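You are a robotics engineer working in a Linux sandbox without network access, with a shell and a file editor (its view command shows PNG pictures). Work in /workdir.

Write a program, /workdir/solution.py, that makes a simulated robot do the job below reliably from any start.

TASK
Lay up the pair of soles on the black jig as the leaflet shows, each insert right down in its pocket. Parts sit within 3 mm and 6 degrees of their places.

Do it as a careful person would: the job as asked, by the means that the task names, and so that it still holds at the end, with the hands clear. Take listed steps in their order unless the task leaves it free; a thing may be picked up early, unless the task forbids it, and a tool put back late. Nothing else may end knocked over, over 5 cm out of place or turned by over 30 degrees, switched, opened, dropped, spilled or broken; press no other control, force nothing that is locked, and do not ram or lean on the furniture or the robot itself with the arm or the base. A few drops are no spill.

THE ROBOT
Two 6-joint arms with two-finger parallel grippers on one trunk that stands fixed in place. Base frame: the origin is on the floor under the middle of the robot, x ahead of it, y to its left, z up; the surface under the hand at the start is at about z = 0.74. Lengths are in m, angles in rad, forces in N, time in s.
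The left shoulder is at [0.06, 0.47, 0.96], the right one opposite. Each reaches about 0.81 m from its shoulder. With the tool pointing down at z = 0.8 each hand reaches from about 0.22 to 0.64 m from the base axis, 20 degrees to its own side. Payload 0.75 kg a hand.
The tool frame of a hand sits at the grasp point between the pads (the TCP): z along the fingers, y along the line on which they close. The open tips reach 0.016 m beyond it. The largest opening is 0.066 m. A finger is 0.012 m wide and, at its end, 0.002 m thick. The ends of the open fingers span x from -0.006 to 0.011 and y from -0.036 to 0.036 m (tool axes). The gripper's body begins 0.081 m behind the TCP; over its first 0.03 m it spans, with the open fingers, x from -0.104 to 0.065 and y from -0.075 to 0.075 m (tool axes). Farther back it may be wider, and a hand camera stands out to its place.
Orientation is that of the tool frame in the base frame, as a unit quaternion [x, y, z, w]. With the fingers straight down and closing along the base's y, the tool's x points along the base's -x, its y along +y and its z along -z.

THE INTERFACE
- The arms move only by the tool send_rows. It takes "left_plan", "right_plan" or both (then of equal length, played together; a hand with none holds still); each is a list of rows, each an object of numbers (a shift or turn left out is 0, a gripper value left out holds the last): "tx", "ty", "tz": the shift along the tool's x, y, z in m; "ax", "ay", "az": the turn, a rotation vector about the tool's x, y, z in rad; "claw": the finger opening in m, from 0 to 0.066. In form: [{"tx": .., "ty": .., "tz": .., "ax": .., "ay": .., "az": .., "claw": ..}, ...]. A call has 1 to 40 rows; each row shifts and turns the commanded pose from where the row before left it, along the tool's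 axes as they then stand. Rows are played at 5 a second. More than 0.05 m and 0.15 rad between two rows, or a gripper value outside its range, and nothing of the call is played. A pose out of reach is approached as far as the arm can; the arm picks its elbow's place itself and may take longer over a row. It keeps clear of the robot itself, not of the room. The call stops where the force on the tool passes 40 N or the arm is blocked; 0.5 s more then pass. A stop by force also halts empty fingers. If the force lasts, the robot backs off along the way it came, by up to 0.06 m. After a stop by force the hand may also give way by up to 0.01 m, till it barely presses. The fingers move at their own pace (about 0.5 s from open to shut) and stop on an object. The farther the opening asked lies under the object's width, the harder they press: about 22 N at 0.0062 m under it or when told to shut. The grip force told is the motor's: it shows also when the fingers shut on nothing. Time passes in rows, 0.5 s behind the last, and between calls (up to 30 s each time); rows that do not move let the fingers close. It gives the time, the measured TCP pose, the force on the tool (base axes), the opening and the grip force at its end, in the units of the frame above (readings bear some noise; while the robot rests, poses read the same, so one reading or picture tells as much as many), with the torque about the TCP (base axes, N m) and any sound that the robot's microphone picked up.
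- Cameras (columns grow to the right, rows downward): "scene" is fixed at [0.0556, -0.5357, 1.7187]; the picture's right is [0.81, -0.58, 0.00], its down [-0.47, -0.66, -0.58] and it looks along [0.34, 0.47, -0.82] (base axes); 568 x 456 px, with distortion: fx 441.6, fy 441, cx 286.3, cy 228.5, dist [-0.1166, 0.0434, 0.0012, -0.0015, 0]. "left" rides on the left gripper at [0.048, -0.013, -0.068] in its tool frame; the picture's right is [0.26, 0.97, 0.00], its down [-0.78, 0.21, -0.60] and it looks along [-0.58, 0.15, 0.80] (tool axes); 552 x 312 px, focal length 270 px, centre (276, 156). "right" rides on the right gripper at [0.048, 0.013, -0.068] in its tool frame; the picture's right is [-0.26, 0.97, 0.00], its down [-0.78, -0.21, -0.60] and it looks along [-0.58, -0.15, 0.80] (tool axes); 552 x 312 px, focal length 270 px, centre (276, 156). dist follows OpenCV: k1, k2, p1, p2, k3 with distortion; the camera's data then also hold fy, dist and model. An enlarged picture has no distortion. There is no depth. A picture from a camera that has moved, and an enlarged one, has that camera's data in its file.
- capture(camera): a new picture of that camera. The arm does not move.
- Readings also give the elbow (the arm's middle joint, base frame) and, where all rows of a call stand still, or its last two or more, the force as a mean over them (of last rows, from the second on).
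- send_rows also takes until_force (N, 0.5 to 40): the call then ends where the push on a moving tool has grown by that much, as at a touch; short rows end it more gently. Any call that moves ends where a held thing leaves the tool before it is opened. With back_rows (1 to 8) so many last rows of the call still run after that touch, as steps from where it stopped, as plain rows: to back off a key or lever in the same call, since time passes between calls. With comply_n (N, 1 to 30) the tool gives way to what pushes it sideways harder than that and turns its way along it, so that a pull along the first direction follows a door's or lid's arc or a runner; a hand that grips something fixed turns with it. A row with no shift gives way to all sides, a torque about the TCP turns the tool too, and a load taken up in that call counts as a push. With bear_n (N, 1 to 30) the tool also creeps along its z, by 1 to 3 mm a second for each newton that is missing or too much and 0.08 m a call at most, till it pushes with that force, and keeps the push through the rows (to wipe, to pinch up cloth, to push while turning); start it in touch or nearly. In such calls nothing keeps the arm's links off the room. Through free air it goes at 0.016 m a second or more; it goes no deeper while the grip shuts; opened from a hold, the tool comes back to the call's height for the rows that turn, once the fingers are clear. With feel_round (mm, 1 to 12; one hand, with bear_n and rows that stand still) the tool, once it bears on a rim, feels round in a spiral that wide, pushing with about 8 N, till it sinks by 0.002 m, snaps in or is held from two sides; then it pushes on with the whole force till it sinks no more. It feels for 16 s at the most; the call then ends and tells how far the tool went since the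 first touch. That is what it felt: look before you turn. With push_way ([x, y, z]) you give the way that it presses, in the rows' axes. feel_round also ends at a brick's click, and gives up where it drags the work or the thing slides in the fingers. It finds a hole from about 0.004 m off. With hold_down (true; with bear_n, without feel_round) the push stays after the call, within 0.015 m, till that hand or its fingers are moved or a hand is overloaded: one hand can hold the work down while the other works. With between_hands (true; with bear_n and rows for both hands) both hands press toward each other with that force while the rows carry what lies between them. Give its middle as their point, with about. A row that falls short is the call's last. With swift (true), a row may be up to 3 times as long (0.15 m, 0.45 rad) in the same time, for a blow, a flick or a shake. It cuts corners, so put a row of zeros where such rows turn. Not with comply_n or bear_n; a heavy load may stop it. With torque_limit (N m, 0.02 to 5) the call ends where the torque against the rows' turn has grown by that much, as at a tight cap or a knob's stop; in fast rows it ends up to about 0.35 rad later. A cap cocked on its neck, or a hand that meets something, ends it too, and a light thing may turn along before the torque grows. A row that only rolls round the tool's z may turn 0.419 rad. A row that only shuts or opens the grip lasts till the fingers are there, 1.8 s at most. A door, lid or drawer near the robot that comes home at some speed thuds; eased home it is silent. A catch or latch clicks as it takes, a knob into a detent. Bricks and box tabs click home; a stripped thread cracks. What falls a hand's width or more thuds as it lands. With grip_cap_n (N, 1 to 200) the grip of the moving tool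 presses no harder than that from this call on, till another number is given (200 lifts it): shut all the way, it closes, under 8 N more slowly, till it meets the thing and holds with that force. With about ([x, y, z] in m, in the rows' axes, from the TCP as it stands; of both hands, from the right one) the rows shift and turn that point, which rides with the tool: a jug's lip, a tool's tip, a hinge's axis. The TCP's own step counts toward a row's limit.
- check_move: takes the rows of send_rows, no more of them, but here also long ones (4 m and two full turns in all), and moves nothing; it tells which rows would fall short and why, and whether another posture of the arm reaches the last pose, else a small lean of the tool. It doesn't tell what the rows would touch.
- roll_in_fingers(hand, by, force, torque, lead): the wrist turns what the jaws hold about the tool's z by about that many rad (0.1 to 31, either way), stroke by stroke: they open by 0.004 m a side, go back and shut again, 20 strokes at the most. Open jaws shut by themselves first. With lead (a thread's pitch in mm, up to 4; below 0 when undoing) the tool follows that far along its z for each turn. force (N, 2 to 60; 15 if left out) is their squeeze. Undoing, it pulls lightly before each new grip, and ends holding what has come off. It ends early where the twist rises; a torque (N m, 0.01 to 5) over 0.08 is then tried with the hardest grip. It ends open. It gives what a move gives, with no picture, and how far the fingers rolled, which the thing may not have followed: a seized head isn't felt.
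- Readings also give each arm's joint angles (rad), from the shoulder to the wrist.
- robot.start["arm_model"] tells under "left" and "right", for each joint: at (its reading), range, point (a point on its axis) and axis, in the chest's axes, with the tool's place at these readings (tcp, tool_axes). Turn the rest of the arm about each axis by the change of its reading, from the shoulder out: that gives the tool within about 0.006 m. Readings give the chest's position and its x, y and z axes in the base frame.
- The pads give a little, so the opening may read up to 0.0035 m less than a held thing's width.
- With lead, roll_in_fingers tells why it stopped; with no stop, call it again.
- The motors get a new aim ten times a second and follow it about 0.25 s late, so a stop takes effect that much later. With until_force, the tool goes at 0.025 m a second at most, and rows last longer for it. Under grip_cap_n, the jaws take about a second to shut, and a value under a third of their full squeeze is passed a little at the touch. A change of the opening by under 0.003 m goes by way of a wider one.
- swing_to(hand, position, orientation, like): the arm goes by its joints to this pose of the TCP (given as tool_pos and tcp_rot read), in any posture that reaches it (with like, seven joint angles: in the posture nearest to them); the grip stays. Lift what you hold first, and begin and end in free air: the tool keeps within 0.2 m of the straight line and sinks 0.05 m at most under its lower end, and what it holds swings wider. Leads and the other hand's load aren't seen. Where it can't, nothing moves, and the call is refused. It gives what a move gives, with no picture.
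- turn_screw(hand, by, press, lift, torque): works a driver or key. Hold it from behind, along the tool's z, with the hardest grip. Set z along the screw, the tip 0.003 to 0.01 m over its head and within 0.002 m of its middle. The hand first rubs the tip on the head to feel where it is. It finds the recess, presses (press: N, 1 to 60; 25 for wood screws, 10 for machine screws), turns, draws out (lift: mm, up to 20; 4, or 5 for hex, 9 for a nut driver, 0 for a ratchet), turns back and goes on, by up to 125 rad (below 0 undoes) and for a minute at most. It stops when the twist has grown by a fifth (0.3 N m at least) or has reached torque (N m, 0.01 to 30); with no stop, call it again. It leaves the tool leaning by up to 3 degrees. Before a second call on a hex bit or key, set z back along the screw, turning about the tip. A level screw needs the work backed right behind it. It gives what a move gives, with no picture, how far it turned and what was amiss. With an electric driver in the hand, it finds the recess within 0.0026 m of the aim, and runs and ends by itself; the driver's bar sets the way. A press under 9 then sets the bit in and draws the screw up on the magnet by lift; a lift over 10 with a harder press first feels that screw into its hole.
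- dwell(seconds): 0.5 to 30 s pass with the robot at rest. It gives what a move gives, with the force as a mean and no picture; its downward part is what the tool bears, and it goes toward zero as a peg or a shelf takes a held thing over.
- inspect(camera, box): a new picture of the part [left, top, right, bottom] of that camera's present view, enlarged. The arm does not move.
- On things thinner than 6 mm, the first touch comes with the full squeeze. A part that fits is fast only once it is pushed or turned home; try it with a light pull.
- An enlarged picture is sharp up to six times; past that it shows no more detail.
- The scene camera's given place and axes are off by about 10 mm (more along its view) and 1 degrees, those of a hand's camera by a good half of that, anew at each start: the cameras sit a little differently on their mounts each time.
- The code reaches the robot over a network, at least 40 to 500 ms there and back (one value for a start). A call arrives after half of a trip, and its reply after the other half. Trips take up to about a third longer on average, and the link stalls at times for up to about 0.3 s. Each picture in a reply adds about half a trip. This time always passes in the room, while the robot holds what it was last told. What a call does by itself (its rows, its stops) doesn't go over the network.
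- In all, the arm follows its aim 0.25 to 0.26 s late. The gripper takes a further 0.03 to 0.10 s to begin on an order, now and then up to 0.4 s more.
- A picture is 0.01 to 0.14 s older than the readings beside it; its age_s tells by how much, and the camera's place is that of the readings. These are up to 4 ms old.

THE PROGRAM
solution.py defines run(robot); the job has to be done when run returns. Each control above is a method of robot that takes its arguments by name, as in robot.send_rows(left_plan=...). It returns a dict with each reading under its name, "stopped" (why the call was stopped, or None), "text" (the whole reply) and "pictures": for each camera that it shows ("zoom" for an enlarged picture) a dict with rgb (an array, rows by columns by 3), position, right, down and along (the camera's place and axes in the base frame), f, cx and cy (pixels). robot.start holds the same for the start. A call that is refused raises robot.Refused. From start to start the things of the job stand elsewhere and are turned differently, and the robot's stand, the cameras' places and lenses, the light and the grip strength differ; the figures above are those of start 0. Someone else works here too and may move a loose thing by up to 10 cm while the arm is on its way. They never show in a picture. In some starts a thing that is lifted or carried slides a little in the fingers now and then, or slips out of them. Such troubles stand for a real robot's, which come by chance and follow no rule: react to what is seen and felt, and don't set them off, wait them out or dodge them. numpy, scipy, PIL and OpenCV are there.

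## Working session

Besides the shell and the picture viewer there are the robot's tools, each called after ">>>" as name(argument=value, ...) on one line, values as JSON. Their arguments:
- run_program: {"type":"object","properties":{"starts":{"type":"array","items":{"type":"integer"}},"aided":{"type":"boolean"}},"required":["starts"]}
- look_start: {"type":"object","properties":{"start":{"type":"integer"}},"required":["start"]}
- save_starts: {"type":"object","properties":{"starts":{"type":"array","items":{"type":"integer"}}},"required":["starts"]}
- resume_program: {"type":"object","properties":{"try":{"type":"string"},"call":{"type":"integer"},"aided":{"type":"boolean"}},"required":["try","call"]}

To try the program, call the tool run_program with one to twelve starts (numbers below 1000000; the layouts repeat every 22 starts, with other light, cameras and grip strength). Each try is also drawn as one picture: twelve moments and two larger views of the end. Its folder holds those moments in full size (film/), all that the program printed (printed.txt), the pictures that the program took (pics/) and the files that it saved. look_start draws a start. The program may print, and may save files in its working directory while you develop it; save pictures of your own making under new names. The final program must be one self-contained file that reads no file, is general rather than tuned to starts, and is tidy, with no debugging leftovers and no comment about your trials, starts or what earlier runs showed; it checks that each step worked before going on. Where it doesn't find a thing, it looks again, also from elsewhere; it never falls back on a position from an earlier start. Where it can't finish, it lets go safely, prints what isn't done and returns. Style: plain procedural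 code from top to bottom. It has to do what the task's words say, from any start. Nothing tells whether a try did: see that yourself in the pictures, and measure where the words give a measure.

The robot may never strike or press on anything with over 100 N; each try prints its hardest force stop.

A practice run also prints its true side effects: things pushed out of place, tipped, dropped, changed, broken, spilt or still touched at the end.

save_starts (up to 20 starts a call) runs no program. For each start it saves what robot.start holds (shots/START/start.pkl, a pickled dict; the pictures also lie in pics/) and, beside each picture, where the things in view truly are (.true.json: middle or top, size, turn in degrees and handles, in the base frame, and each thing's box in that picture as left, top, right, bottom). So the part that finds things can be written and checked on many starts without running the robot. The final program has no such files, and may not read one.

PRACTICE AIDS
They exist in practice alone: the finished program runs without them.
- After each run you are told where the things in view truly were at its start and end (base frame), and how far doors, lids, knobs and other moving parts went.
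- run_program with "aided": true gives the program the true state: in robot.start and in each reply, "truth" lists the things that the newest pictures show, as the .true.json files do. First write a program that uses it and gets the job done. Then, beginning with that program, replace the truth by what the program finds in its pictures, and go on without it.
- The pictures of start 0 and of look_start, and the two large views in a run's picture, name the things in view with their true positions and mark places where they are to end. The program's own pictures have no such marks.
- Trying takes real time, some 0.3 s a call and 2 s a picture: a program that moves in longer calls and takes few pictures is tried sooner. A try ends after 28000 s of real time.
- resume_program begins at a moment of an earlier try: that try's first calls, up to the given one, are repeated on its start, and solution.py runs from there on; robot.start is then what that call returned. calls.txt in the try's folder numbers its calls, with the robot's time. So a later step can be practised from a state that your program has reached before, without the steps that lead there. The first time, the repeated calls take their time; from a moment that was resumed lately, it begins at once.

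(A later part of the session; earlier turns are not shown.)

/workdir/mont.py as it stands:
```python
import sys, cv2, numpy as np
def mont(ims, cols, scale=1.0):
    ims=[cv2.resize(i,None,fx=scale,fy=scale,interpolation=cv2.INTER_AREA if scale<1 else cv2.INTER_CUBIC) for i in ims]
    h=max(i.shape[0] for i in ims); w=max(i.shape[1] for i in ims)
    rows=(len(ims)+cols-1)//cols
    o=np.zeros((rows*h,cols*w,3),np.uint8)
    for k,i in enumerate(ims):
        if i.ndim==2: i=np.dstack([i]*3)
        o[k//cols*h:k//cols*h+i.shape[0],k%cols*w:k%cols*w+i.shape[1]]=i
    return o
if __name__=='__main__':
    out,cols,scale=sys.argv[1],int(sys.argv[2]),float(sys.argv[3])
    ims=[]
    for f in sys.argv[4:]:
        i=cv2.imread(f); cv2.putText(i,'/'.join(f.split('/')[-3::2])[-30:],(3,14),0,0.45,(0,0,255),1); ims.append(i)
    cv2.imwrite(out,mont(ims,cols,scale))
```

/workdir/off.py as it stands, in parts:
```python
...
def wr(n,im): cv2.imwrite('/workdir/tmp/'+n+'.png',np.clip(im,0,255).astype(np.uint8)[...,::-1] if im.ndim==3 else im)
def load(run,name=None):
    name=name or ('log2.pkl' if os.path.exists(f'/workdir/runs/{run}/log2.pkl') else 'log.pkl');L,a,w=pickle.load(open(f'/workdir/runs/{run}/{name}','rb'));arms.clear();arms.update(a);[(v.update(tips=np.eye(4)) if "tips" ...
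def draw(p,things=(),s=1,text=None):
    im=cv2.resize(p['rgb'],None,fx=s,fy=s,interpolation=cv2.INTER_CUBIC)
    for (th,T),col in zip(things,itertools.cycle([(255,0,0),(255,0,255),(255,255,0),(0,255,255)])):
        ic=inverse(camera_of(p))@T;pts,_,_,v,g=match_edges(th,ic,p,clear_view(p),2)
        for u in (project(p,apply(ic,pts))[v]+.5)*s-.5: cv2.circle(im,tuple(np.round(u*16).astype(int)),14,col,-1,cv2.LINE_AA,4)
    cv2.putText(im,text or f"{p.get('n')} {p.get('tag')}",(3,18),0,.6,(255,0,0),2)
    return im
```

```bash
cd /workdir; for s in 45 47 50 51 52 53; do echo == $s; grep -E "CHECK .*sole|  in |CALL|DROPPED|NOT HELD|blocked" runs/032_start$s/notes.txt | cut -c1-150 | head -32; done
```

```text
== 45
363.2   in [-0.0068 -0.1117  0.9276  2.8597 -6.8757 -2.2754] depth 0.0
373.9   CHECK right outsole False side 0.2 up 1.8 mean 0.6 {'centre': [0.481, -0.111, 0.761], 'yaw': 0.0, 'tilt': 0, 'foot_top_z': [0.752, 0.771]}
390.7   CHECK right outsole True side 0.6 up 1.4 mean 0.6 {'centre': [0.481, -0.111, 0.761], 'yaw': 0.0, 'tilt': 0, 'foot_top_z': [0.752, 0.771]}
482.6   in [  0.3714  -0.7063   3.2657 -11.5344 -12.7594  -2.1981] depth 0.0
492.1   CHECK left outsole False side 1.4 up 6.5 mean 4.5 {'centre': [0.482, 0.01, 0.764], 'yaw': 0.0, 'tilt': 2, 'foot_top_z': [0.751, 0.777]}
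510.5   CHECK left outsole True side 1.5 up 2.7 mean 1.6 {'centre': [0.482, 0.01, 0.761], 'yaw': 0.0, 'tilt': 0, 'foot_top_z': [0.752, 0.771]}
550.1   in [ 0.4868 -0.4587  1.9644 -4.1018  1.495  -1.0494] depth 0.4
561.3   CHECK right midsole False side 1.2 up 0.2 mean -0.9 {'centre': [0.48, -0.11, 0.768], 'yaw': 0.0, 'tilt': 0, 'foot_top_z': [0.756, 0.779]}
580.2   CHECK right midsole True side 1.4 up 0.7 mean -0.9 {'centre': [0.48, -0.11, 0.768], 'yaw': 0.0, 'tilt': 0, 'foot_top_z': [0.756, 0.779]}
678.6   in [  1.5479   2.3254  11.1359  13.555  -23.5817  -4.8424] depth 0.0
689.7   CHECK left midsole False side 2.0 up 0.1 mean -0.5 {'centre': [0.482, 0.012, 0.768], 'yaw': -1.0, 'tilt': 0, 'foot_top_z': [0.756, 0.779]}
708.1   CHECK left midsole True side 2.3 up -0.3 mean -0.8 {'centre': [0.483, 0.012, 0.768], 'yaw': -1.0, 'tilt': 0, 'foot_top_z': [0.756, 0.779]}
749.8   in [ 1.0814 -0.0353  6.2821 -3.13   -5.6051 -1.6262] depth 5.8
806.1   in [ 0.2913 -0.6184  8.263  -2.4566 -5.4824  4.0257] depth 6.9
869.6   in [ 0.5788  0.6932  4.5154  5.8192 -5.1574  7.566 ] depth 3.1
936.0   in [ 0.1855  0.2949  4.0836  3.6476 -3.7799 -2.7761] depth 3.1
1004.5   in [ 0.6468  0.5277  5.9124  7.3332 -6.8898 -0.7042] depth 4.7
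1110.0   in [  0.9037   0.1114   6.8442   9.1208 -14.1048  -5.7887] depth 5.1
== 47
508.4   in [-0.1338 -0.05    3.0552 -0.5269 -4.7848  0.9094] depth 0.0
519.7   CHECK right outsole False side 0.6 up 1.5 mean 0.6 {'centre': [0.53, -0.11, 0.761], 'yaw': 0.0, 'tilt': 0, 'foot_top_z': [0.752, 0.771]}
538.2   CHECK right outsole True side 0.7 up 1.2 mean 0.4 {'centre': [0.53, -0.111, 0.761], 'yaw': 0.0, 'tilt': 0, 'foot_top_z': [0.752, 0.771]}
576.0 CALL 229 send_rows stopped in row 8 (left hand): the held thing left the tool; the commanded pose is now the measured one time_s: 576.0 left_too
576.0   DROPPED 0.0
666.3   in [ 1.61    0.8643  1.5036  3.1375 -7.4306  3.485 ] depth 0.0
676.9   CHECK left outsole False side 1.3 up 6.0 mean 1.8 {'centre': [0.53, 0.011, 0.764], 'yaw': 0.0, 'tilt': 2, 'foot_top_z': [0.751, 0.777]}
695.3   CHECK left outsole True side 0.5 up 1.3 mean -0.1 {'centre': [0.53, 0.011, 0.761], 'yaw': 0.0, 'tilt': 0, 'foot_top_z': [0.752, 0.771]}
748.5   in [ 1.1919  0.5026 11.1519  1.3809 -1.4818 -6.4732] depth 3.9
759.3   CHECK right midsole False side 1.5 up -0.0 mean -0.5 {'centre': [0.53, -0.11, 0.768], 'yaw': 0.0, 'tilt': 0, 'foot_top_z': [0.756, 0.779]}
779.0   CHECK right midsole True side 1.2 up 0.2 mean -0.3 {'centre': [0.53, -0.11, 0.768], 'yaw': 0.0, 'tilt': 0, 'foot_top_z': [0.756, 0.779]}
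892.6   in [ 0.7311 -0.6051  4.4262 10.4651 -7.9203  0.7625] depth 2.5
904.0   CHECK left midsole False side 1.2 up -0.3 mean -0.7 {'centre': [0.53, 0.011, 0.768], 'yaw': 0.0, 'tilt': 0, 'foot_top_z': [0.756, 0.779]}
922.0   CHECK left midsole True side 1.2 up -0.4 mean -0.9 {'centre': [0.53, 0.011, 0.768], 'yaw': 0.0, 'tilt': 0, 'foot_top_z': [0.756, 0.779]}
1013.1   in [ 0.0135  0.8685  7.2323  1.5556 -3.8536 -2.291 ] depth 6.5
1098.7   in [-0.463  -0.2077  5.9003 -1.1739 -5.1393 -2.132 ] depth 6.8
1178.5   DROPPED 0.0052
1391.1   in [ 0.6663  1.264   2.6802  4.8211 -8.1645 -1.1809] depth 1.8
1560.0   NOT HELD 0.0001
1594.9   NOT HELD 0.0001
1629.0   NOT HELD 0.0
1664.8   NOT HELD 0.0
1715.1   NOT HELD 0.0
1749.8   NOT HELD 0.0004
1802.6   in [-0.2098 -0.6442 -0.641  -3.7654 -5.9029  6.8076] depth 0.0
1868.5   in [ 0.6755  0.1933  5.5586  0.324  -4.7971  2.6952] depth 4.8
1929.5 CALL 833 send_rows stopped in row 23 (right hand): the held thing left the tool; the commanded pose is now the measured one time_s: 1929.5 left
1929.5   DROPPED 0.0001
2083.1   in [  0.3214   0.4643   5.671   10.4789  -7.6041 -10.9067] depth 4.7
== 50
361.4   in [ 1.2772  0.7196  6.3515  2.3025 -9.2799 -5.8656] depth 0.0
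370.0   CHECK right outsole False side 2.1 up 8.5 mean 3.6 {'centre': [0.479, -0.109, 0.765], 'yaw': -1.0, 'tilt': 3, 'foot_top_z': [0.751, 0.779]}
386.5   CHECK right outsole True side 1.1 up 7.3 mean 3.8 {'centre': [0.481, -0.11, 0.765], 'yaw': 0.0, 'tilt': 5, 'foot_top_z': [0.751, 0.778]}
414.2   in [  2.0293   0.596    6.0463   2.3982 -11.7679  -0.274 ] depth 0.0
422.6   CHECK right outsole False side 0.6 up 7.4 mean 4.1 {'centre': [0.481, -0.11, 0.765], 'yaw': 0.0, 'tilt': 4, 'foot_top_z': [0.751, 0.778]}
439.2   CHECK right outsole True side 0.7 up 1.3 mean 0.8 {'centre': [0.482, -0.11, 0.761], 'yaw': 0.0, 'tilt': 0, 'foot_top_z': [0.752, 0.771]}
470.5   in [-0.0862 -0.3297 -0.257  -2.157  -3.4923  0.4486] depth 0.0
479.9   CHECK left outsole False side 0.7 up 1.5 mean 0.6 {'centre': [0.482, 0.011, 0.761], 'yaw': 0.0, 'tilt': 0, 'foot_top_z': [0.752, 0.771]}
495.6   CHECK left outsole True side 1.3 up 2.1 mean 1.1 {'centre': [0.482, 0.01, 0.761], 'yaw': 0.0, 'tilt': 0, 'foot_top_z': [0.752, 0.771]}
540.5   in [  1.6913  -0.2938   8.2133   3.1468 -15.8703  -0.1761] depth 1.3
548.8   CHECK right midsole False side 1.5 up 0.5 mean -0.1 {'centre': [0.482, -0.11, 0.768], 'yaw': 0.0, 'tilt': 0, 'foot_top_z': [0.756, 0.779]}
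564.1   CHECK right midsole True side 1.2 up 0.3 mean -0.2 {'centre': [0.482, -0.11, 0.768], 'yaw': 0.0, 'tilt': 0, 'foot_top_z': [0.756, 0.779]}
613.9   in [  1.3281   1.6414  11.4188   9.8858 -16.1623  -5.6309] depth 1.8
622.6   CHECK left midsole False side 2.1 up -0.1 mean -0.9 {'centre': [0.482, 0.011, 0.768], 'yaw': -1.0, 'tilt': 0, 'foot_top_z': [0.756, 0.779]}
638.1   CHECK left midsole True side 1.7 up -0.6 mean -1.5 {'centre': [0.482, 0.011, 0.768], 'yaw': -1.0, 'tilt': 0, 'foot_top_z': [0.756, 0.779]}
676.5   in [-0.6057  0.7701  6.392  -1.7545 -0.9247  4.6579] depth 7.0
728.1   in [ 0.0402  0.1554  5.7571 -4.9391 -4.8779 -1.0168] depth 5.5
794.0   in [-0.3292 -0.0178  4.2474 -4.8634  4.3125  1.2068] depth 3.9
877.2   in [  0.285   -0.547    4.1829 -12.7386  -8.265    0.2843] depth 3.8
952.9   in [ 1.0849  0.5886  5.2466  0.91   -3.6085  6.4707] depth 4.3
1033.5   in [  0.0123   0.5595   5.8759  10.1439 -10.5661   1.5083] depth 4.5
== 51
241.4   NOT HELD 0.0001
411.0   in [ 0.2792  0.1275  0.3988  1.816  -5.885   6.2211] depth 0.0
420.4   CHECK right outsole False side 2.0 up 1.6 mean 0.6 {'centre': [0.532, -0.111, 0.761], 'yaw': 0.0, 'tilt': 0, 'foot_top_z': [0.752, 0.771]}
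435.7   CHECK right outsole True side 1.4 up 1.2 mean -0.2 {'centre': [0.532, -0.111, 0.761], 'yaw': 0.0, 'tilt': 0, 'foot_top_z': [0.752, 0.771]}
488.0   in [-0.6361 -0.651   0.9272 -3.7009 -9.5038 -5.8751] depth 0.0
497.9   CHECK left outsole False side 0.8 up 2.6 mean 2.0 {'centre': [0.53, 0.01, 0.761], 'yaw': 0.0, 'tilt': 0, 'foot_top_z': [0.752, 0.771]}
514.2   CHECK left outsole True side 0.5 up 1.5 mean 1.2 {'centre': [0.531, 0.01, 0.761], 'yaw': 0.0, 'tilt': 0, 'foot_top_z': [0.752, 0.771]}
554.5   in [ 1.3799  0.2614  8.3402  0.393  -6.0379 -1.5433] depth 0.6
563.5   CHECK right midsole False side 1.3 up 1.0 mean 0.2 {'centre': [0.532, -0.111, 0.768], 'yaw': 0.0, 'tilt': 0, 'foot_top_z': [0.756, 0.779]}
578.9   CHECK right midsole True side 1.0 up 1.3 mean 0.4 {'centre': [0.532, -0.111, 0.768], 'yaw': 0.0, 'tilt': 0, 'foot_top_z': [0.756, 0.779]}
659.0   in [ 0.8599 -0.0051  4.1014  2.0653 -5.4586  1.4495] depth 2.0
668.7   CHECK left midsole False side 1.3 up 0.2 mean -0.3 {'centre': [0.53, 0.01, 0.768], 'yaw': 0.0, 'tilt': 0, 'foot_top_z': [0.756, 0.779]}
684.0   CHECK left midsole True side 1.4 up 0.2 mean -0.4 {'centre': [0.53, 0.01, 0.768], 'yaw': 0.0, 'tilt': 0, 'foot_top_z': [0.756, 0.779]}
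712.7   in [-0.1329 -0.0156  8.0596  1.2963 -0.4714  4.3834] depth 7.6
773.5   in [  0.585   -1.0227   6.2964 -12.4428 -11.2889  -1.4133] depth 5.7
832.0   in [ 0.8939  0.2447  4.3499  0.6462 -3.9983  3.0087] depth 3.7
906.0   in [ 0.3428 -0.9486  4.9374 -3.5098  1.4545  1.2817] depth 4.2
981.3   in [-0.1929  0.1541  5.2833  1.657  -2.2995  1.1784] depth 4.2
1072.3   in [ 0.8937  1.0587  6.036  11.9552 -8.5799 -6.426 ] depth 4.8
== 52
378.7   in [-0.2567  1.1965  4.9437  5.219  -8.8141 -3.0619] depth 0.0
387.8   CHECK right outsole False side 1.8 up 6.9 mean 4.5 {'centre': [0.533, -0.11, 0.764], 'yaw': 0.0, 'tilt': 2, 'foot_top_z': [0.751, 0.778]}
403.9   CHECK right outsole True side 2.1 up 7.3 mean 4.6 {'centre': [0.533, -0.11, 0.765], 'yaw': 0.0, 'tilt': 2, 'foot_top_z': [0.751, 0.778]}
429.9   in [-0.1522  1.0711  0.6644  2.009  -3.7082 -0.5355] depth 0.0
438.6   CHECK right outsole False side 0.6 up 1.7 mean 1.3 {'centre': [0.53, -0.11, 0.761], 'yaw': 0.0, 'tilt': 0, 'foot_top_z': [0.752, 0.771]}
453.7   CHECK right outsole True side 0.7 up 1.9 mean 1.4 {'centre': [0.53, -0.11, 0.761], 'yaw': 0.0, 'tilt': 0, 'foot_top_z': [0.752, 0.771]}
523.4   in [  0.6233  -0.1879   3.2521  -5.0056 -10.5157   3.8443] depth 0.0
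531.6   CHECK left outsole False side 0.5 up 1.7 mean 0.7 {'centre': [0.53, 0.01, 0.761], 'yaw': 0.0, 'tilt': 0, 'foot_top_z': [0.752, 0.771]}
548.0   CHECK left outsole True side 0.7 up 1.6 mean 0.6 {'centre': [0.531, 0.01, 0.761], 'yaw': 0.0, 'tilt': 0, 'foot_top_z': [0.752, 0.771]}
581.9   in [ 0.8635 -0.2573  3.3788 -1.1174 -2.7974  6.0369] depth 1.5
590.5   CHECK right midsole False side 1.0 up 0.6 mean -0.1 {'centre': [0.53, -0.11, 0.768], 'yaw': 0.0, 'tilt': 0, 'foot_top_z': [0.756, 0.779]}
605.8   CHECK right midsole True side 1.2 up 2.6 mean 1.1 {'centre': [0.53, -0.11, 0.768], 'yaw': 0.0, 'tilt': 0, 'foot_top_z': [0.756, 0.779]}
694.6   in [  1.2665   0.4514   4.8202   7.0104 -10.8621  -0.0802] depth 2.4
704.2   CHECK left midsole False side 1.2 up 0.9 mean 0.0 {'centre': [0.531, 0.011, 0.768], 'yaw': 0.0, 'tilt': 0, 'foot_top_z': [0.756, 0.779]}
720.9   CHECK left midsole True side 1.3 up 0.6 mean 0.0 {'centre': [0.531, 0.011, 0.768], 'yaw': 0.0, 'tilt': 0, 'foot_top_z': [0.756, 0.779]}
748.5   in [ 0.31    0.4724  5.2619 -0.271  -4.1172  1.5428] depth 4.7
802.0   in [  0.5279  -0.0039   7.0238  -0.4399 -13.0316  -1.3053] depth 6.2
894.2   in [ 0.9897  0.5475  4.6642  6.5723 -4.4982 -4.6662] depth 3.5
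965.8   in [-0.1622 -0.1235  4.19    2.9896 -5.5319 -2.0621] depth 3.0
1032.6   in [ 0.6732  0.4836  5.5885  2.1825 -4.4581 -0.2247] depth 4.5
1128.4   in [ 1.0203  0.6887  5.1283 11.4253 -7.4666 -1.7936] depth 3.4
== 53
424.2   in [ 0.3333  0.3144  0.5548 -2.1155 -2.4631  6.836 ] depth 0.0
433.5   CHECK right outsole False side 1.2 up 1.5 mean 0.5 {'centre': [0.532, -0.111, 0.761], 'yaw': 0.0, 'tilt': 0, 'foot_top_z': [0.752, 0.771]}
450.2   CHECK right outsole True side 1.2 up 1.5 mean 0.2 {'centre': [0.532, -0.111, 0.761], 'yaw': 0.0, 'tilt': 0, 'foot_top_z': [0.752, 0.771]}
496.1   in [-0.6262  0.9416  0.2181  5.8325 -0.6694 -1.8578] depth 0.0
505.4   CHECK left outsole False side 1.2 up 2.0 mean 0.5 {'centre': [0.531, 0.012, 0.761], 'yaw': 0.0, 'tilt': 0, 'foot_top_z': [0.752, 0.771]}
522.3   CHECK left outsole True side 1.0 up 2.0 mean 0.3 {'centre': [0.532, 0.011, 0.761], 'yaw': 0.0, 'tilt': 0, 'foot_top_z': [0.752, 0.771]}
580.4   in [ 0.2374  0.3031  1.2619 -0.2241  2.0148 -1.1481] depth 0.5
591.9   CHECK right midsole False side 1.3 up 0.0 mean -0.6 {'centre': [0.531, -0.111, 0.768], 'yaw': 0.0, 'tilt': 0, 'foot_top_z': [0.756, 0.779]}
609.0   CHECK right midsole True side 1.6 up 0.3 mean -0.3 {'centre': [0.531, -0.111, 0.768], 'yaw': 0.0, 'tilt': 0, 'foot_top_z': [0.756, 0.779]}
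729.2   in [ 0.3708 -0.5927  3.8491 -3.1183 -1.9716  1.9583] depth 2.0
739.0   CHECK left midsole False side 1.2 up -0.3 mean -1.1 {'centre': [0.531, 0.011, 0.768], 'yaw': 0.0, 'tilt': 0, 'foot_top_z': [0.756, 0.779]}
755.9   CHECK left midsole True side 1.2 up 0.5 mean -0.2 {'centre': [0.531, 0.011, 0.768], 'yaw': 0.0, 'tilt': 0, 'foot_top_z': [0.756, 0.779]}
832.4   in [ 0.3904 -0.2325  8.2507  4.196  -5.8245  1.5166] depth 8.6
903.2   in [-0.5353  0.6554  6.1802 -3.2117 -6.1071 -2.2102] depth 5.3
997.8   in [-0.1358  0.3485  4.5623  4.9755 -3.7065 -4.2366] depth 4.0
1134.7   in [-0.0968 -0.9862  4.2341 -6.2075 -7.5816  6.932 ] depth 3.3
1196.4   in [ 0.6885  0.5588  5.0296  1.2496 -2.3084  0.9984] depth 4.0
1288.0   in [ 0.2226 -0.0479  4.9479 11.2564 -6.2231 -3.4855] depth 3.8
```

```bash
cd /workdir && awk '/CHECKPOINT.*right shank/{f=1} f' runs/032_start47/notes.txt | cut -c1-210 | head -150
```

```text
1119.9 CHECKPOINT 494 right shank
1119.9 plan shank right cost 0.7 take 0.0 hold -7 0.00 lean 0.42 True [ 0.5173 -0.1289  0.7694] -0.02
1129.1   look shank 1 [(np.float64(0.77), np.float64(1.0), True), (np.float64(0.77), np.float64(1.0), True)]
1132.9   look shank 2 [(np.float64(0.8), np.float64(2.0), True), (np.float64(0.8), np.float64(2.0), True), (np.float64(0.8), np.float64(2.0), True)]
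1132.9     seen [ -0.7519   0.8312   3.6754   3.174  -91.165   50.7002] z 0.7437
1132.9   moved [ -0.7519   0.8312   3.6754   3.174  -91.165   50.7002]
1145.7   gauge [(np.float64(0.66), [0.0, 0.0, 4.0, -178.0, -82.0, 47.0]), (np.float64(0.62), [0.0, 0.0, 4.0, -208.0, -87.0, 38.0]), (np.float64(0.75), [-0.0, -1.0, 5.0, -131.0, -138.0, -17.0]), (np.float64(0.86
1145.7 plan shank right cost 1.6 take 0.0 hold -15 0.00 lean 0.30 True [ 0.5173 -0.1289  0.7694] -0.02
1151.4   look shank 1 [(np.float64(1.0), np.float64(0.65), True)]
1155.0   look shank 2 [(np.float64(0.82), np.float64(1.5), True), (np.float64(0.94), np.float64(1.48), True)]
1155.0     seen [-0.4233 -1.8625  1.3054 18.775  -2.436  15.568 ] z 0.7441
1163.8   down [ 0.4029 -0.313   0.0541]
1165.3   gripped [ 0.5953 -0.1192 -0.054 ] width 14.9 of 16.0
1178.5   DROPPED 0.0052
1206.5 likeliest shank [0.3] [False]
1266.7 likeliest shank [0.25, 0.21, 0.2, 0.14] [False]
1328.8 likeliest shank [0.18, 0.15] [array([ 0.591 , -0.2622,  0.772 ])]
1346.0   gauge [(np.float64(0.39), [-4.0, 3.0, 28.0, 272.0, -5.0, -13.0]), (np.float64(0.38), [-4.0, 2.0, 27.0, 252.0, -6.0, -9.0]), (np.float64(0.39), [-4.0, 4.0, 29.0, 292.0, -7.0, -10.0]), (np.float64(0.24),
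1346.0 plan shank right cost 0.0 take 0.0 hold 0 0.00 lean 0.42 True [ 0.5173 -0.1289  0.7694] -0.02
1352.4   look shank 1 [(np.float64(0.88), np.float64(1.0), True), (np.float64(0.88), np.float64(1.0), True)]
1356.3   look shank 2 [(np.float64(0.98), np.float64(2.0), True), (np.float64(0.98), np.float64(2.0), True), (np.float64(0.98), np.float64(2.0), True)]
1356.3     seen [  5.0877  26.7663 -32.7779   1.0211 -51.0282 -35.6727] z 0.7392
1356.3   moved [  5.0877  26.7663 -32.7779   0.       0.     -35.7298]
1356.3 plan shank right cost 0.8 take 0.0 hold -7 0.00 lean 0.30 True [ 0.5173 -0.1289  0.7694] -0.02
1360.4   look shank 1 [(np.float64(1.0), np.float64(1.0), True), (np.float64(1.0), np.float64(1.0), True)]
1364.1   look shank 2 [(np.float64(0.98), np.float64(2.0), True), (np.float64(0.98), np.float64(2.0), True), (np.float64(0.98), np.float64(2.0), True)]
1364.1     seen [-0.0874  0.8213 -2.4296 -0.613  26.9264 25.182 ] z 0.7368
1373.2   down [0.3671 0.0067 0.3156]
1374.8   gripped [0.0004 0.735  0.5385] width 15.0 of 16.0
1380.0   held fit 0.89 seen 0.58 [ 0.1365  1.4313  0.2037 -0.     -0.9668  5.8216]
1383.5   held fit 0.96 seen 0.58 [ 0.0175 -0.0727  0.1832 -0.     -3.5786 -2.6517]
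1383.5   seat fit 0.99 seen 0.68 [ 0.0495  0.0597  0.0001 -0.     -0.     -0.2682]
1389.1   over [-0.0665  0.5925  9.3627  4.3118 -0.3241 -1.7785]
1391.1   in [ 0.6663  1.264   2.6802  4.8211 -8.1645 -1.1809] depth 1.8
1405.4   pressed [1.576  1.1498 0.4731] [-1.3, -0.1, 8.4]
1412.2   seat fit 0.99 seen 0.70 [-0.4862 -0.0928 -0.0002 -0.     -0.      1.6297]
1412.2   seat fit 1.00 seen 0.60 [ 0.2436 -0.1307 -0.0003 -0.     -0.     -0.5434]
1412.2   CHECK shank right near True out 0.2 at [24.7668  7.909 ] mean 0.0 proud 0.5 {'centre': [0.511, -0.118, 0.773], 'yaw': 180.0, 'tilt': 0, 'foot_top_z': [0.77, 0.776]}
1412.2 CHECKPOINT 623 left shank
1412.2 plan shank right cost 4.4 take 0.0 hold -15 0.00 lean 0.52 True [0.5195 0.0061 0.7694] -0.02
1425.5   look shank 1 [(np.float64(0.0), np.float64(1.0), False)]
1449.9 likeliest shank [0.3] [False]
1510.1 likeliest shank [0.26, 0.25, 0.24, 0.15] [array([ 0.5299, -0.1003,  0.74  ])]
1510.1 plan shank right cost 19.4 take 18.0 hold 0 0.00 lean 0.70 True [0.5195 0.0061 0.7694] -0.02
1526.4   look shank 1 [(np.float64(0.42), np.float64(1.0), False), (np.float64(0.9), np.float64(1.0), True)]
1530.0   look shank 2 [(np.float64(1.0), np.float64(2.0), True), (np.float64(1.0), np.float64(2.0), True), (np.float64(1.0), np.float64(2.0), True)]
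1530.0     seen [-11.7102 -29.2548  30.6838  -0.3112  52.5083  21.118 ] z 0.7707
1530.0   moved [-11.7102 -29.2548  30.6838   0.       0.      21.1293]
1530.0 plan shank right cost 4.2 take 2.8 hold 0 0.00 lean 0.70 True [0.5195 0.0061 0.7694] -0.02
1542.4   look shank 1 [(np.float64(1.0), np.float64(1.0), True), (np.float64(1.0), np.float64(1.0), True)]
1546.2   look shank 2 [(np.float64(1.0), np.float64(2.0), True), (np.float64(1.0), np.float64(2.0), True), (np.float64(1.0), np.float64(2.0), True)]
1546.2     seen [ 0.07    0.2693 -1.2774 -0.0171 17.9573 -3.7816] z 0.7694
1558.5   down [ 0.763  -0.8954  0.831 ]
1560.0   gripped [ 1.3529 -0.2692  1.7315] width 0.1 of 16.0
1560.0   NOT HELD 0.0001
1564.7 plan shank right cost 6.8 take 5.1 hold -7 0.00 lean 0.70 True [0.5195 0.0061 0.7694] -0.02
1577.6   look shank 1 [(np.float64(1.0), np.float64(1.0), True), (np.float64(1.0), np.float64(1.0), True)]
1581.3   look shank 2 [(np.float64(1.0), np.float64(2.0), True), (np.float64(1.0), np.float64(2.0), True), (np.float64(1.0), np.float64(2.0), True)]
1581.3     seen [ 0.3698 -0.5476  0.4542  0.0194 32.1752  6.0817] z 0.7699
1593.4   down [ 1.2316 -0.3292  1.0493]
1594.9   gripped [2.5278 0.2124 1.4847] width 0.1 of 16.0
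1594.9   NOT HELD 0.0001
1599.7 plan shank right cost 6.5 take 3.5 hold 7 0.00 lean 0.70 True [0.5195 0.0061 0.7694] -0.02
1611.6   look shank 1 [(np.float64(1.0), np.float64(1.0), True), (np.float64(1.0), np.float64(1.0), True)]
1615.3   look shank 2 [(np.float64(1.0), np.float64(2.0), True), (np.float64(1.0), np.float64(2.0), True), (np.float64(1.0), np.float64(2.0), True)]
1615.3     seen [ 0.0954 -0.3142  0.1832  0.063  29.6352 -2.2704] z 0.7700
1627.5   down [0.7799 0.6998 1.2228]
1629.0   gripped [1.7723 1.4839 2.4156] width 0.0 of 16.0
1629.0   NOT HELD 0.0
1633.4 plan shank right cost 7.0 take 4.8 hold -15 0.00 lean 0.70 True [0.5195 0.0061 0.7694] -0.02
1647.3   look shank 1 [(np.float64(1.0), np.float64(1.0), True), (np.float64(1.0), np.float64(1.0), True)]
1651.1   look shank 2 [(np.float64(1.0), np.float64(2.0), True), (np.float64(1.0), np.float64(2.0), True), (np.float64(1.0), np.float64(2.0), True)]
1651.1     seen [-0.0049  0.7964 -0.0429 -0.0907 29.1709 -1.674 ] z 0.7700
1663.3   down [0.2891 0.0945 0.9871]
1664.8   gripped [ 0.6874 -0.2159  1.1921] width 0.0 of 16.0
1664.8   NOT HELD 0.0
1669.6 plan shank right cost 7.2 take 5.8 hold 0 0.00 lean 0.70 True [0.5195 0.0061 0.7694] -0.02
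1683.4   look shank 1 [(np.float64(1.0), np.float64(1.0), True), (np.float64(1.0), np.float64(1.0), True)]
1687.1   look shank 2 [(np.float64(1.0), np.float64(2.0), True), (np.float64(1.0), np.float64(2.0), True), (np.float64(1.0), np.float64(2.0), True)]
1687.1     seen [ 0.3153  0.5635 -0.5145  0.0065 27.6073 -4.9188] z 0.7695
1699.3   down [2.6029 0.9853 1.0156]
1713.5   down [-0.7047 -1.1548  1.0434]
1715.1   gripped [ 0.2863 -0.5222  1.7572] width 0.0 of 16.0
1715.1   NOT HELD 0.0
1719.8 plan shank right cost 8.7 take 7.0 hold -7 0.00 lean 0.70 True [0.5195 0.0061 0.7694] -0.02
1732.6   look shank 1 [(np.float64(1.0), np.float64(1.0), True), (np.float64(1.0), np.float64(1.0), True)]
1736.3   look shank 2 [(np.float64(1.0), np.float64(2.0), True), (np.float64(1.0), np.float64(2.0), True), (np.float64(1.0), np.float64(2.0), True)]
1736.3     seen [ 0.3459 -1.1965  0.2815 -0.0473 27.0257  0.3385] z 0.7698
1748.3   down [1.516  1.0427 1.1258]
1749.8   gripped [2.5128 2.0266 1.6202] width 0.4 of 16.0
1749.8   NOT HELD 0.0004
1754.2 plan shank right cost 8.6 take 5.6 hold 7 0.00 lean 0.70 True [0.5195 0.0061 0.7694] -0.02
1768.8   look shank 1 [(np.float64(1.0), np.float64(1.0), True), (np.float64(1.0), np.float64(1.0), True)]
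1772.6   look shank 2 [(np.float64(1.0), np.float64(2.0), True), (np.float64(1.0), np.float64(2.0), True), (np.float64(1.0), np.float64(2.0), True)]
1772.6     seen [-0.0406 -0.1844 -1.1356  0.1172 27.1629 -0.2161] z 0.7686
1784.6   down [0.5597 0.1504 1.1117]
1786.2   gripped [1.0471 0.739  1.1835] width 14.8 of 16.0
1791.2   held fit 0.95 seen 0.46 [ 1.3065  0.9514  0.1397  0.     -5.4212 11.0502]
1794.9   held fit 1.00 seen 0.46 [-0.2227 -0.1556  0.0699 -0.     -6.8495  0.8732]
1794.9   seat fit 0.98 seen 0.83 [-0.161   0.0579  0.0001  0.     -0.      2.6017]
1800.6   over [-0.0202 -0.4157  9.5287 -0.7687 -1.4955  3.0094]
1802.6   in [-0.2098 -0.6442 -0.641  -3.7654 -5.9029  6.8076] depth 0.0
1817.6   pressed [1.2003 1.2139 0.15  ] [7.3, 9.6, 7.3]
1824.5   seat fit 1.00 seen 0.63 [-0.5503 -0.522  -0.0004  0.     -0.      0.7927]
1824.5   seat fit 0.99 seen 0.66 [ 0.0947  0.0381 -0.0004  0.     -0.     -1.2984]
1824.5   CHECK shank left near True out 0.1 at [19.348  -7.9996] mean 0.0 proud 0.2 {'centre': [0.511, 0.017, 0.773], 'yaw': -180.0, 'tilt': 0, 'foot_top_z': [0.77, 0.776]}
1824.5 CHECKPOINT 790 right pad
1824.5 plan pad right cost 0.0 take 0.0 hold 0 0.00 lean 0.42 True [ 0.5858 -0.123   0.7634] -0.02
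1833.2   look pad 1 [(np.float64(1.0), np.float64(0.77), True)]
1836.6   look pad 2 [(np.float64(1.0), np.float64(1.77), True), (np.float64(1.0), np.float64(1.77), True)]
1836.6     seen [ -0.4388  -0.3382  -0.9842   0.       0.     -31.1922] z 0.7390
1845.3   down [-1.0916  0.9473 -0.7654]
1847.3   gripped [-1.0917  0.8583 -1.1635] width 44.9 of 46.0
1857.8   held fit 1.00 seen 0.75 [ 0.6717 -1.0702 -0.1669 -0.     -0.      3.0449]
1861.2   held fit 1.00 seen 0.75 [-0.0266  0.1536 -0.2189 -0.     -0.     -2.6799]
1861.2   seat fit 0.98 seen 0.79 [ 0.1841 -1.5513 -0.0001  0.      0.      1.7832]
1866.7   over [ 0.1123 -0.2397 10.13    0.5486 -0.946   0.3976]
1868.5   in [ 0.6755  0.1933  5.5586  0.324  -4.7971  2.6952] depth 4.8
1882.9   pressed [1.3794 0.5475 0.4534] [-1.4, -1.5, 8.7]
1889.8   seat fit 0.97 seen 0.68 [-0.025  -0.1084  0.0001 -0.     -0.     -0.277 ]
1889.8   seat fit 0.99 seen 0.62 [-0.3177 -0.0514 -0.0002 -0.      0.     -0.8003]
1889.8   CHECK pad right near True out -0.6 at [-17.6414 -13.6477] mean -0.9 proud 0.5 {'centre': [0.58, -0.112, 0.768], 'yaw': 0.0, 'tilt': 0, 'foot_top_z': [0.764, 0.773]}
1889.8 CHECKPOINT 821 left pad
1889.8 plan pad right cost 6.3 take 0.0 hold 0 0.49 lean 0.70 True [ 0.5873 -0.0026  0.7634] -0.02
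1907.7   look pad 1 [(np.float64(1.0), np.float64(0.46), True)]
1911.0   look pad 2 [(np.float64(1.0), np.float64(1.46), True), (np.float64(1.0), np.float64(1.46), True)]
1911.0     seen [ 0.235  -1.489  -1.7983 -0.     -0.      5.2876] z 0.7382
1919.8   down [-1.848  -0.1639 -0.5271]
1921.8   gripped [-1.8233  0.2365 -0.6248] width 47.6 of 48.8
1929.5 CALL 833 send_rows stopped in row 23 (right hand): the held thing left the tool; the commanded pose is now the measured one time_s: 1929.5 left_tool_pos: [0.3281, 0.3929, 0.9883] left_tcp_rot: [0.995, -0
1929.5   DROPPED 0.0001
1955.8 likeliest pad [0.94, 0.63, 0.3, 0.22] [array([ 0.4369, -0.2   ,  0.74  ])]
1955.8 plan pad right cost 12.3 take 0.0 hold 0 0.00 lean 0.15 False [ 0.45 -0.24  0.74] 0.79
1980.1   look pad 1 [(np.float64(0.97), np.float64(0.62), True), (np.float64(0.97), np.float64(0.62), True)]
1983.7   look pad 2 [(np.float64(0.62), np.float64(1.65), True), (np.float64(0.66), np.float64(1.65), True), (np.float64(0.63), np.float64(1.65), True)]
1983.7     seen [ 1.1883 -2.0213  6.761  -0.     -0.     37.4761] z 0.7468
1992.6   down [ 0.8135  0.292  -0.4574]
1994.6   gripped [ 0.6009 -0.7235 -2.1591] width 45.2 of 46.0
2000.8   held fit 0.46 seen 0.73 [  2.0348  -1.8971  -0.0181  -0.      -0.     -52.5531]
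2012.3   laid [  2.4461   0.1855  -0.5371  -4.2153 -13.5249  -0.248 ]
2016.2 plan pad right cost 6.3 take 0.0 hold 0 0.49 lean 0.70 True [ 0.5873 -0.0026  0.7634] -0.02
2031.5   look pad 1 [(np.float64(1.0), np.float64(0.56), True), (np.float64(0.39), np.float64(0.65), True)]
2035.1   look pad 2 [(np.float64(0.99), np.float64(1.56), True), (np.float64(0.33), np.float64(1.65), True), (np.float64(0.99), np.float64(1.56), True)]
2035.1     seen [-4.2875  0.196  -0.4261  0.      0.     11.6415] z 0.7396
2044.2   down [-1.5741 -0.8224 -0.1637]
2046.2   gripped [-1.3463 -0.9339 -0.5595] width 47.8 of 48.8
2061.8   held fit 1.00 seen 0.83 [-0.4161  1.1183  0.1318 -0.     -0.     -3.5209]
2065.1   held fit 1.00 seen 0.83 [-0.1391  0.1658  0.1038 -0.     -0.     -1.6581]
2065.1   seat fit 0.96 seen 0.50 [-0.2112  0.2791 -0.      0.     -0.      0.5949]
2070.9   over [ 0.7539 -1.6743  9.7225  1.2293  2.2056 -3.9315]
```

```bash
cd /workdir && for d in runs/0[123]*; do [ -f $d/notes.txt ] && awk -v d=$d '/ plan /{p=$3" "$4" "$5} /DROPPED/{print d,p,$1,$3}' $d/notes.txt; done; ls -d runs/0[123]* | wc -l; for d in runs/02[0-7]* runs/032*; do echo -n "$d:$(grep -c CHECKPOINT $d/notes.txt) "; done
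```

```text
runs/017_start3 right outsole right 842.7 0.0
runs/022_start3 left outsole left 609.1 0.0
runs/023_start5 right midsole right 432.4 0.0
runs/027_start47 right outsole right 499.8 0.0
runs/027_start47 left outsole left 624.2 0.0
runs/027_start49 right outsole right 308.3 0.0001
runs/027_start49 right outsole right 425.8 0.0
runs/032_start47 left outsole left 576.0 0.0
runs/032_start47 shank right cost 1178.5 0.0052
runs/032_start47 pad right cost 1929.5 0.0001
52
runs/020_start1:0 runs/020_start3:0 runs/021_start0:6 runs/022_start1:11 runs/022_start2:11 runs/022_start3:11 runs/022_start5:8 runs/023_start10:11 runs/023_start4:11 runs/023_start5:11 runs/023_start9:11 runs/024_start22:4 runs/024_start24:11 runs/024_start25:8 runs/024_start6:11 runs/024_start7:1 runs/024_start8:11 runs/025_start22:0 runs/026_start10:11 runs/026_start25:11 runs/026_start7:11 runs/026_start9:11 runs/027_start44:11 runs/027_start45:3 runs/027_start46:11 runs/027_start47:3 runs/027_start48:11 runs/027_start49:11 runs/032_start45:11 runs/032_start47:11 runs/032_start50:11 runs/032_start51:11 runs/032_start52:11 runs/032_start53:11 
```

```bash
cd /workdir && cat > t56.py <<'E'
from off import *
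L=load('032_start47')
ps=[p for p in L if 494<p['n']<545]
print([(p['n'],p['tag']) for p in ps])
sel=[p for p in ps if p['tag'] in('take far','take near','gauge','find')][:8]
ims=[draw(p,s=1.3) for p in sel]
wr('m',np.vstack([np.hstack(ims[i:i+2]) for i in range(0,len(ims)-1,2)]))
for p in sel:
    print(p['n'],[(t['centre'],t.get('yaw'),t.get('tilt')) for t in p['truth'] if t['name']=='arch shank'])
E
python t56.py
```

```text
[(497, 'take far'), (499, 'take near'), (501, 'gauge'), (503, 'gauge'), (505, 'take far'), (507, 'take near'), (521, 'find'), (524, 'find'), (527, 'find'), (529, 'find'), (531, 'find'), (533, 'find'), (535, 'find'), (537, 'find'), (539, 'find'), (542, 'find'), (544, 'find')]
497 [([0.606, -0.228, 0.743], 151.0, 0), ([0.344, -0.252, 0.749], -39.0, 21)]
499 [([0.606, -0.228, 0.743], 151.0, 0), ([0.344, -0.252, 0.749], -39.0, 21)]
501 [([0.606, -0.228, 0.743], 151.0, 0), ([0.344, -0.252, 0.749], -39.0, 21)]
503 [([0.606, -0.228, 0.743], 151.0, 0), ([0.344, -0.252, 0.749], -39.0, 21)]
505 [([0.606, -0.228, 0.743], 151.0, 0), ([0.344, -0.252, 0.749], -39.0, 21)]
507 [([0.606, -0.228, 0.743], 151.0, 0), ([0.344, -0.252, 0.749], -39.0, 21)]
521 [([0.606, -0.228, 0.743], 151.0, 0), ([0.515, -0.161, 0.76], -180.0, 90)]
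524 [([0.606, -0.228, 0.743], 151.0, 0), ([0.515, -0.161, 0.76], -180.0, 90)]
```

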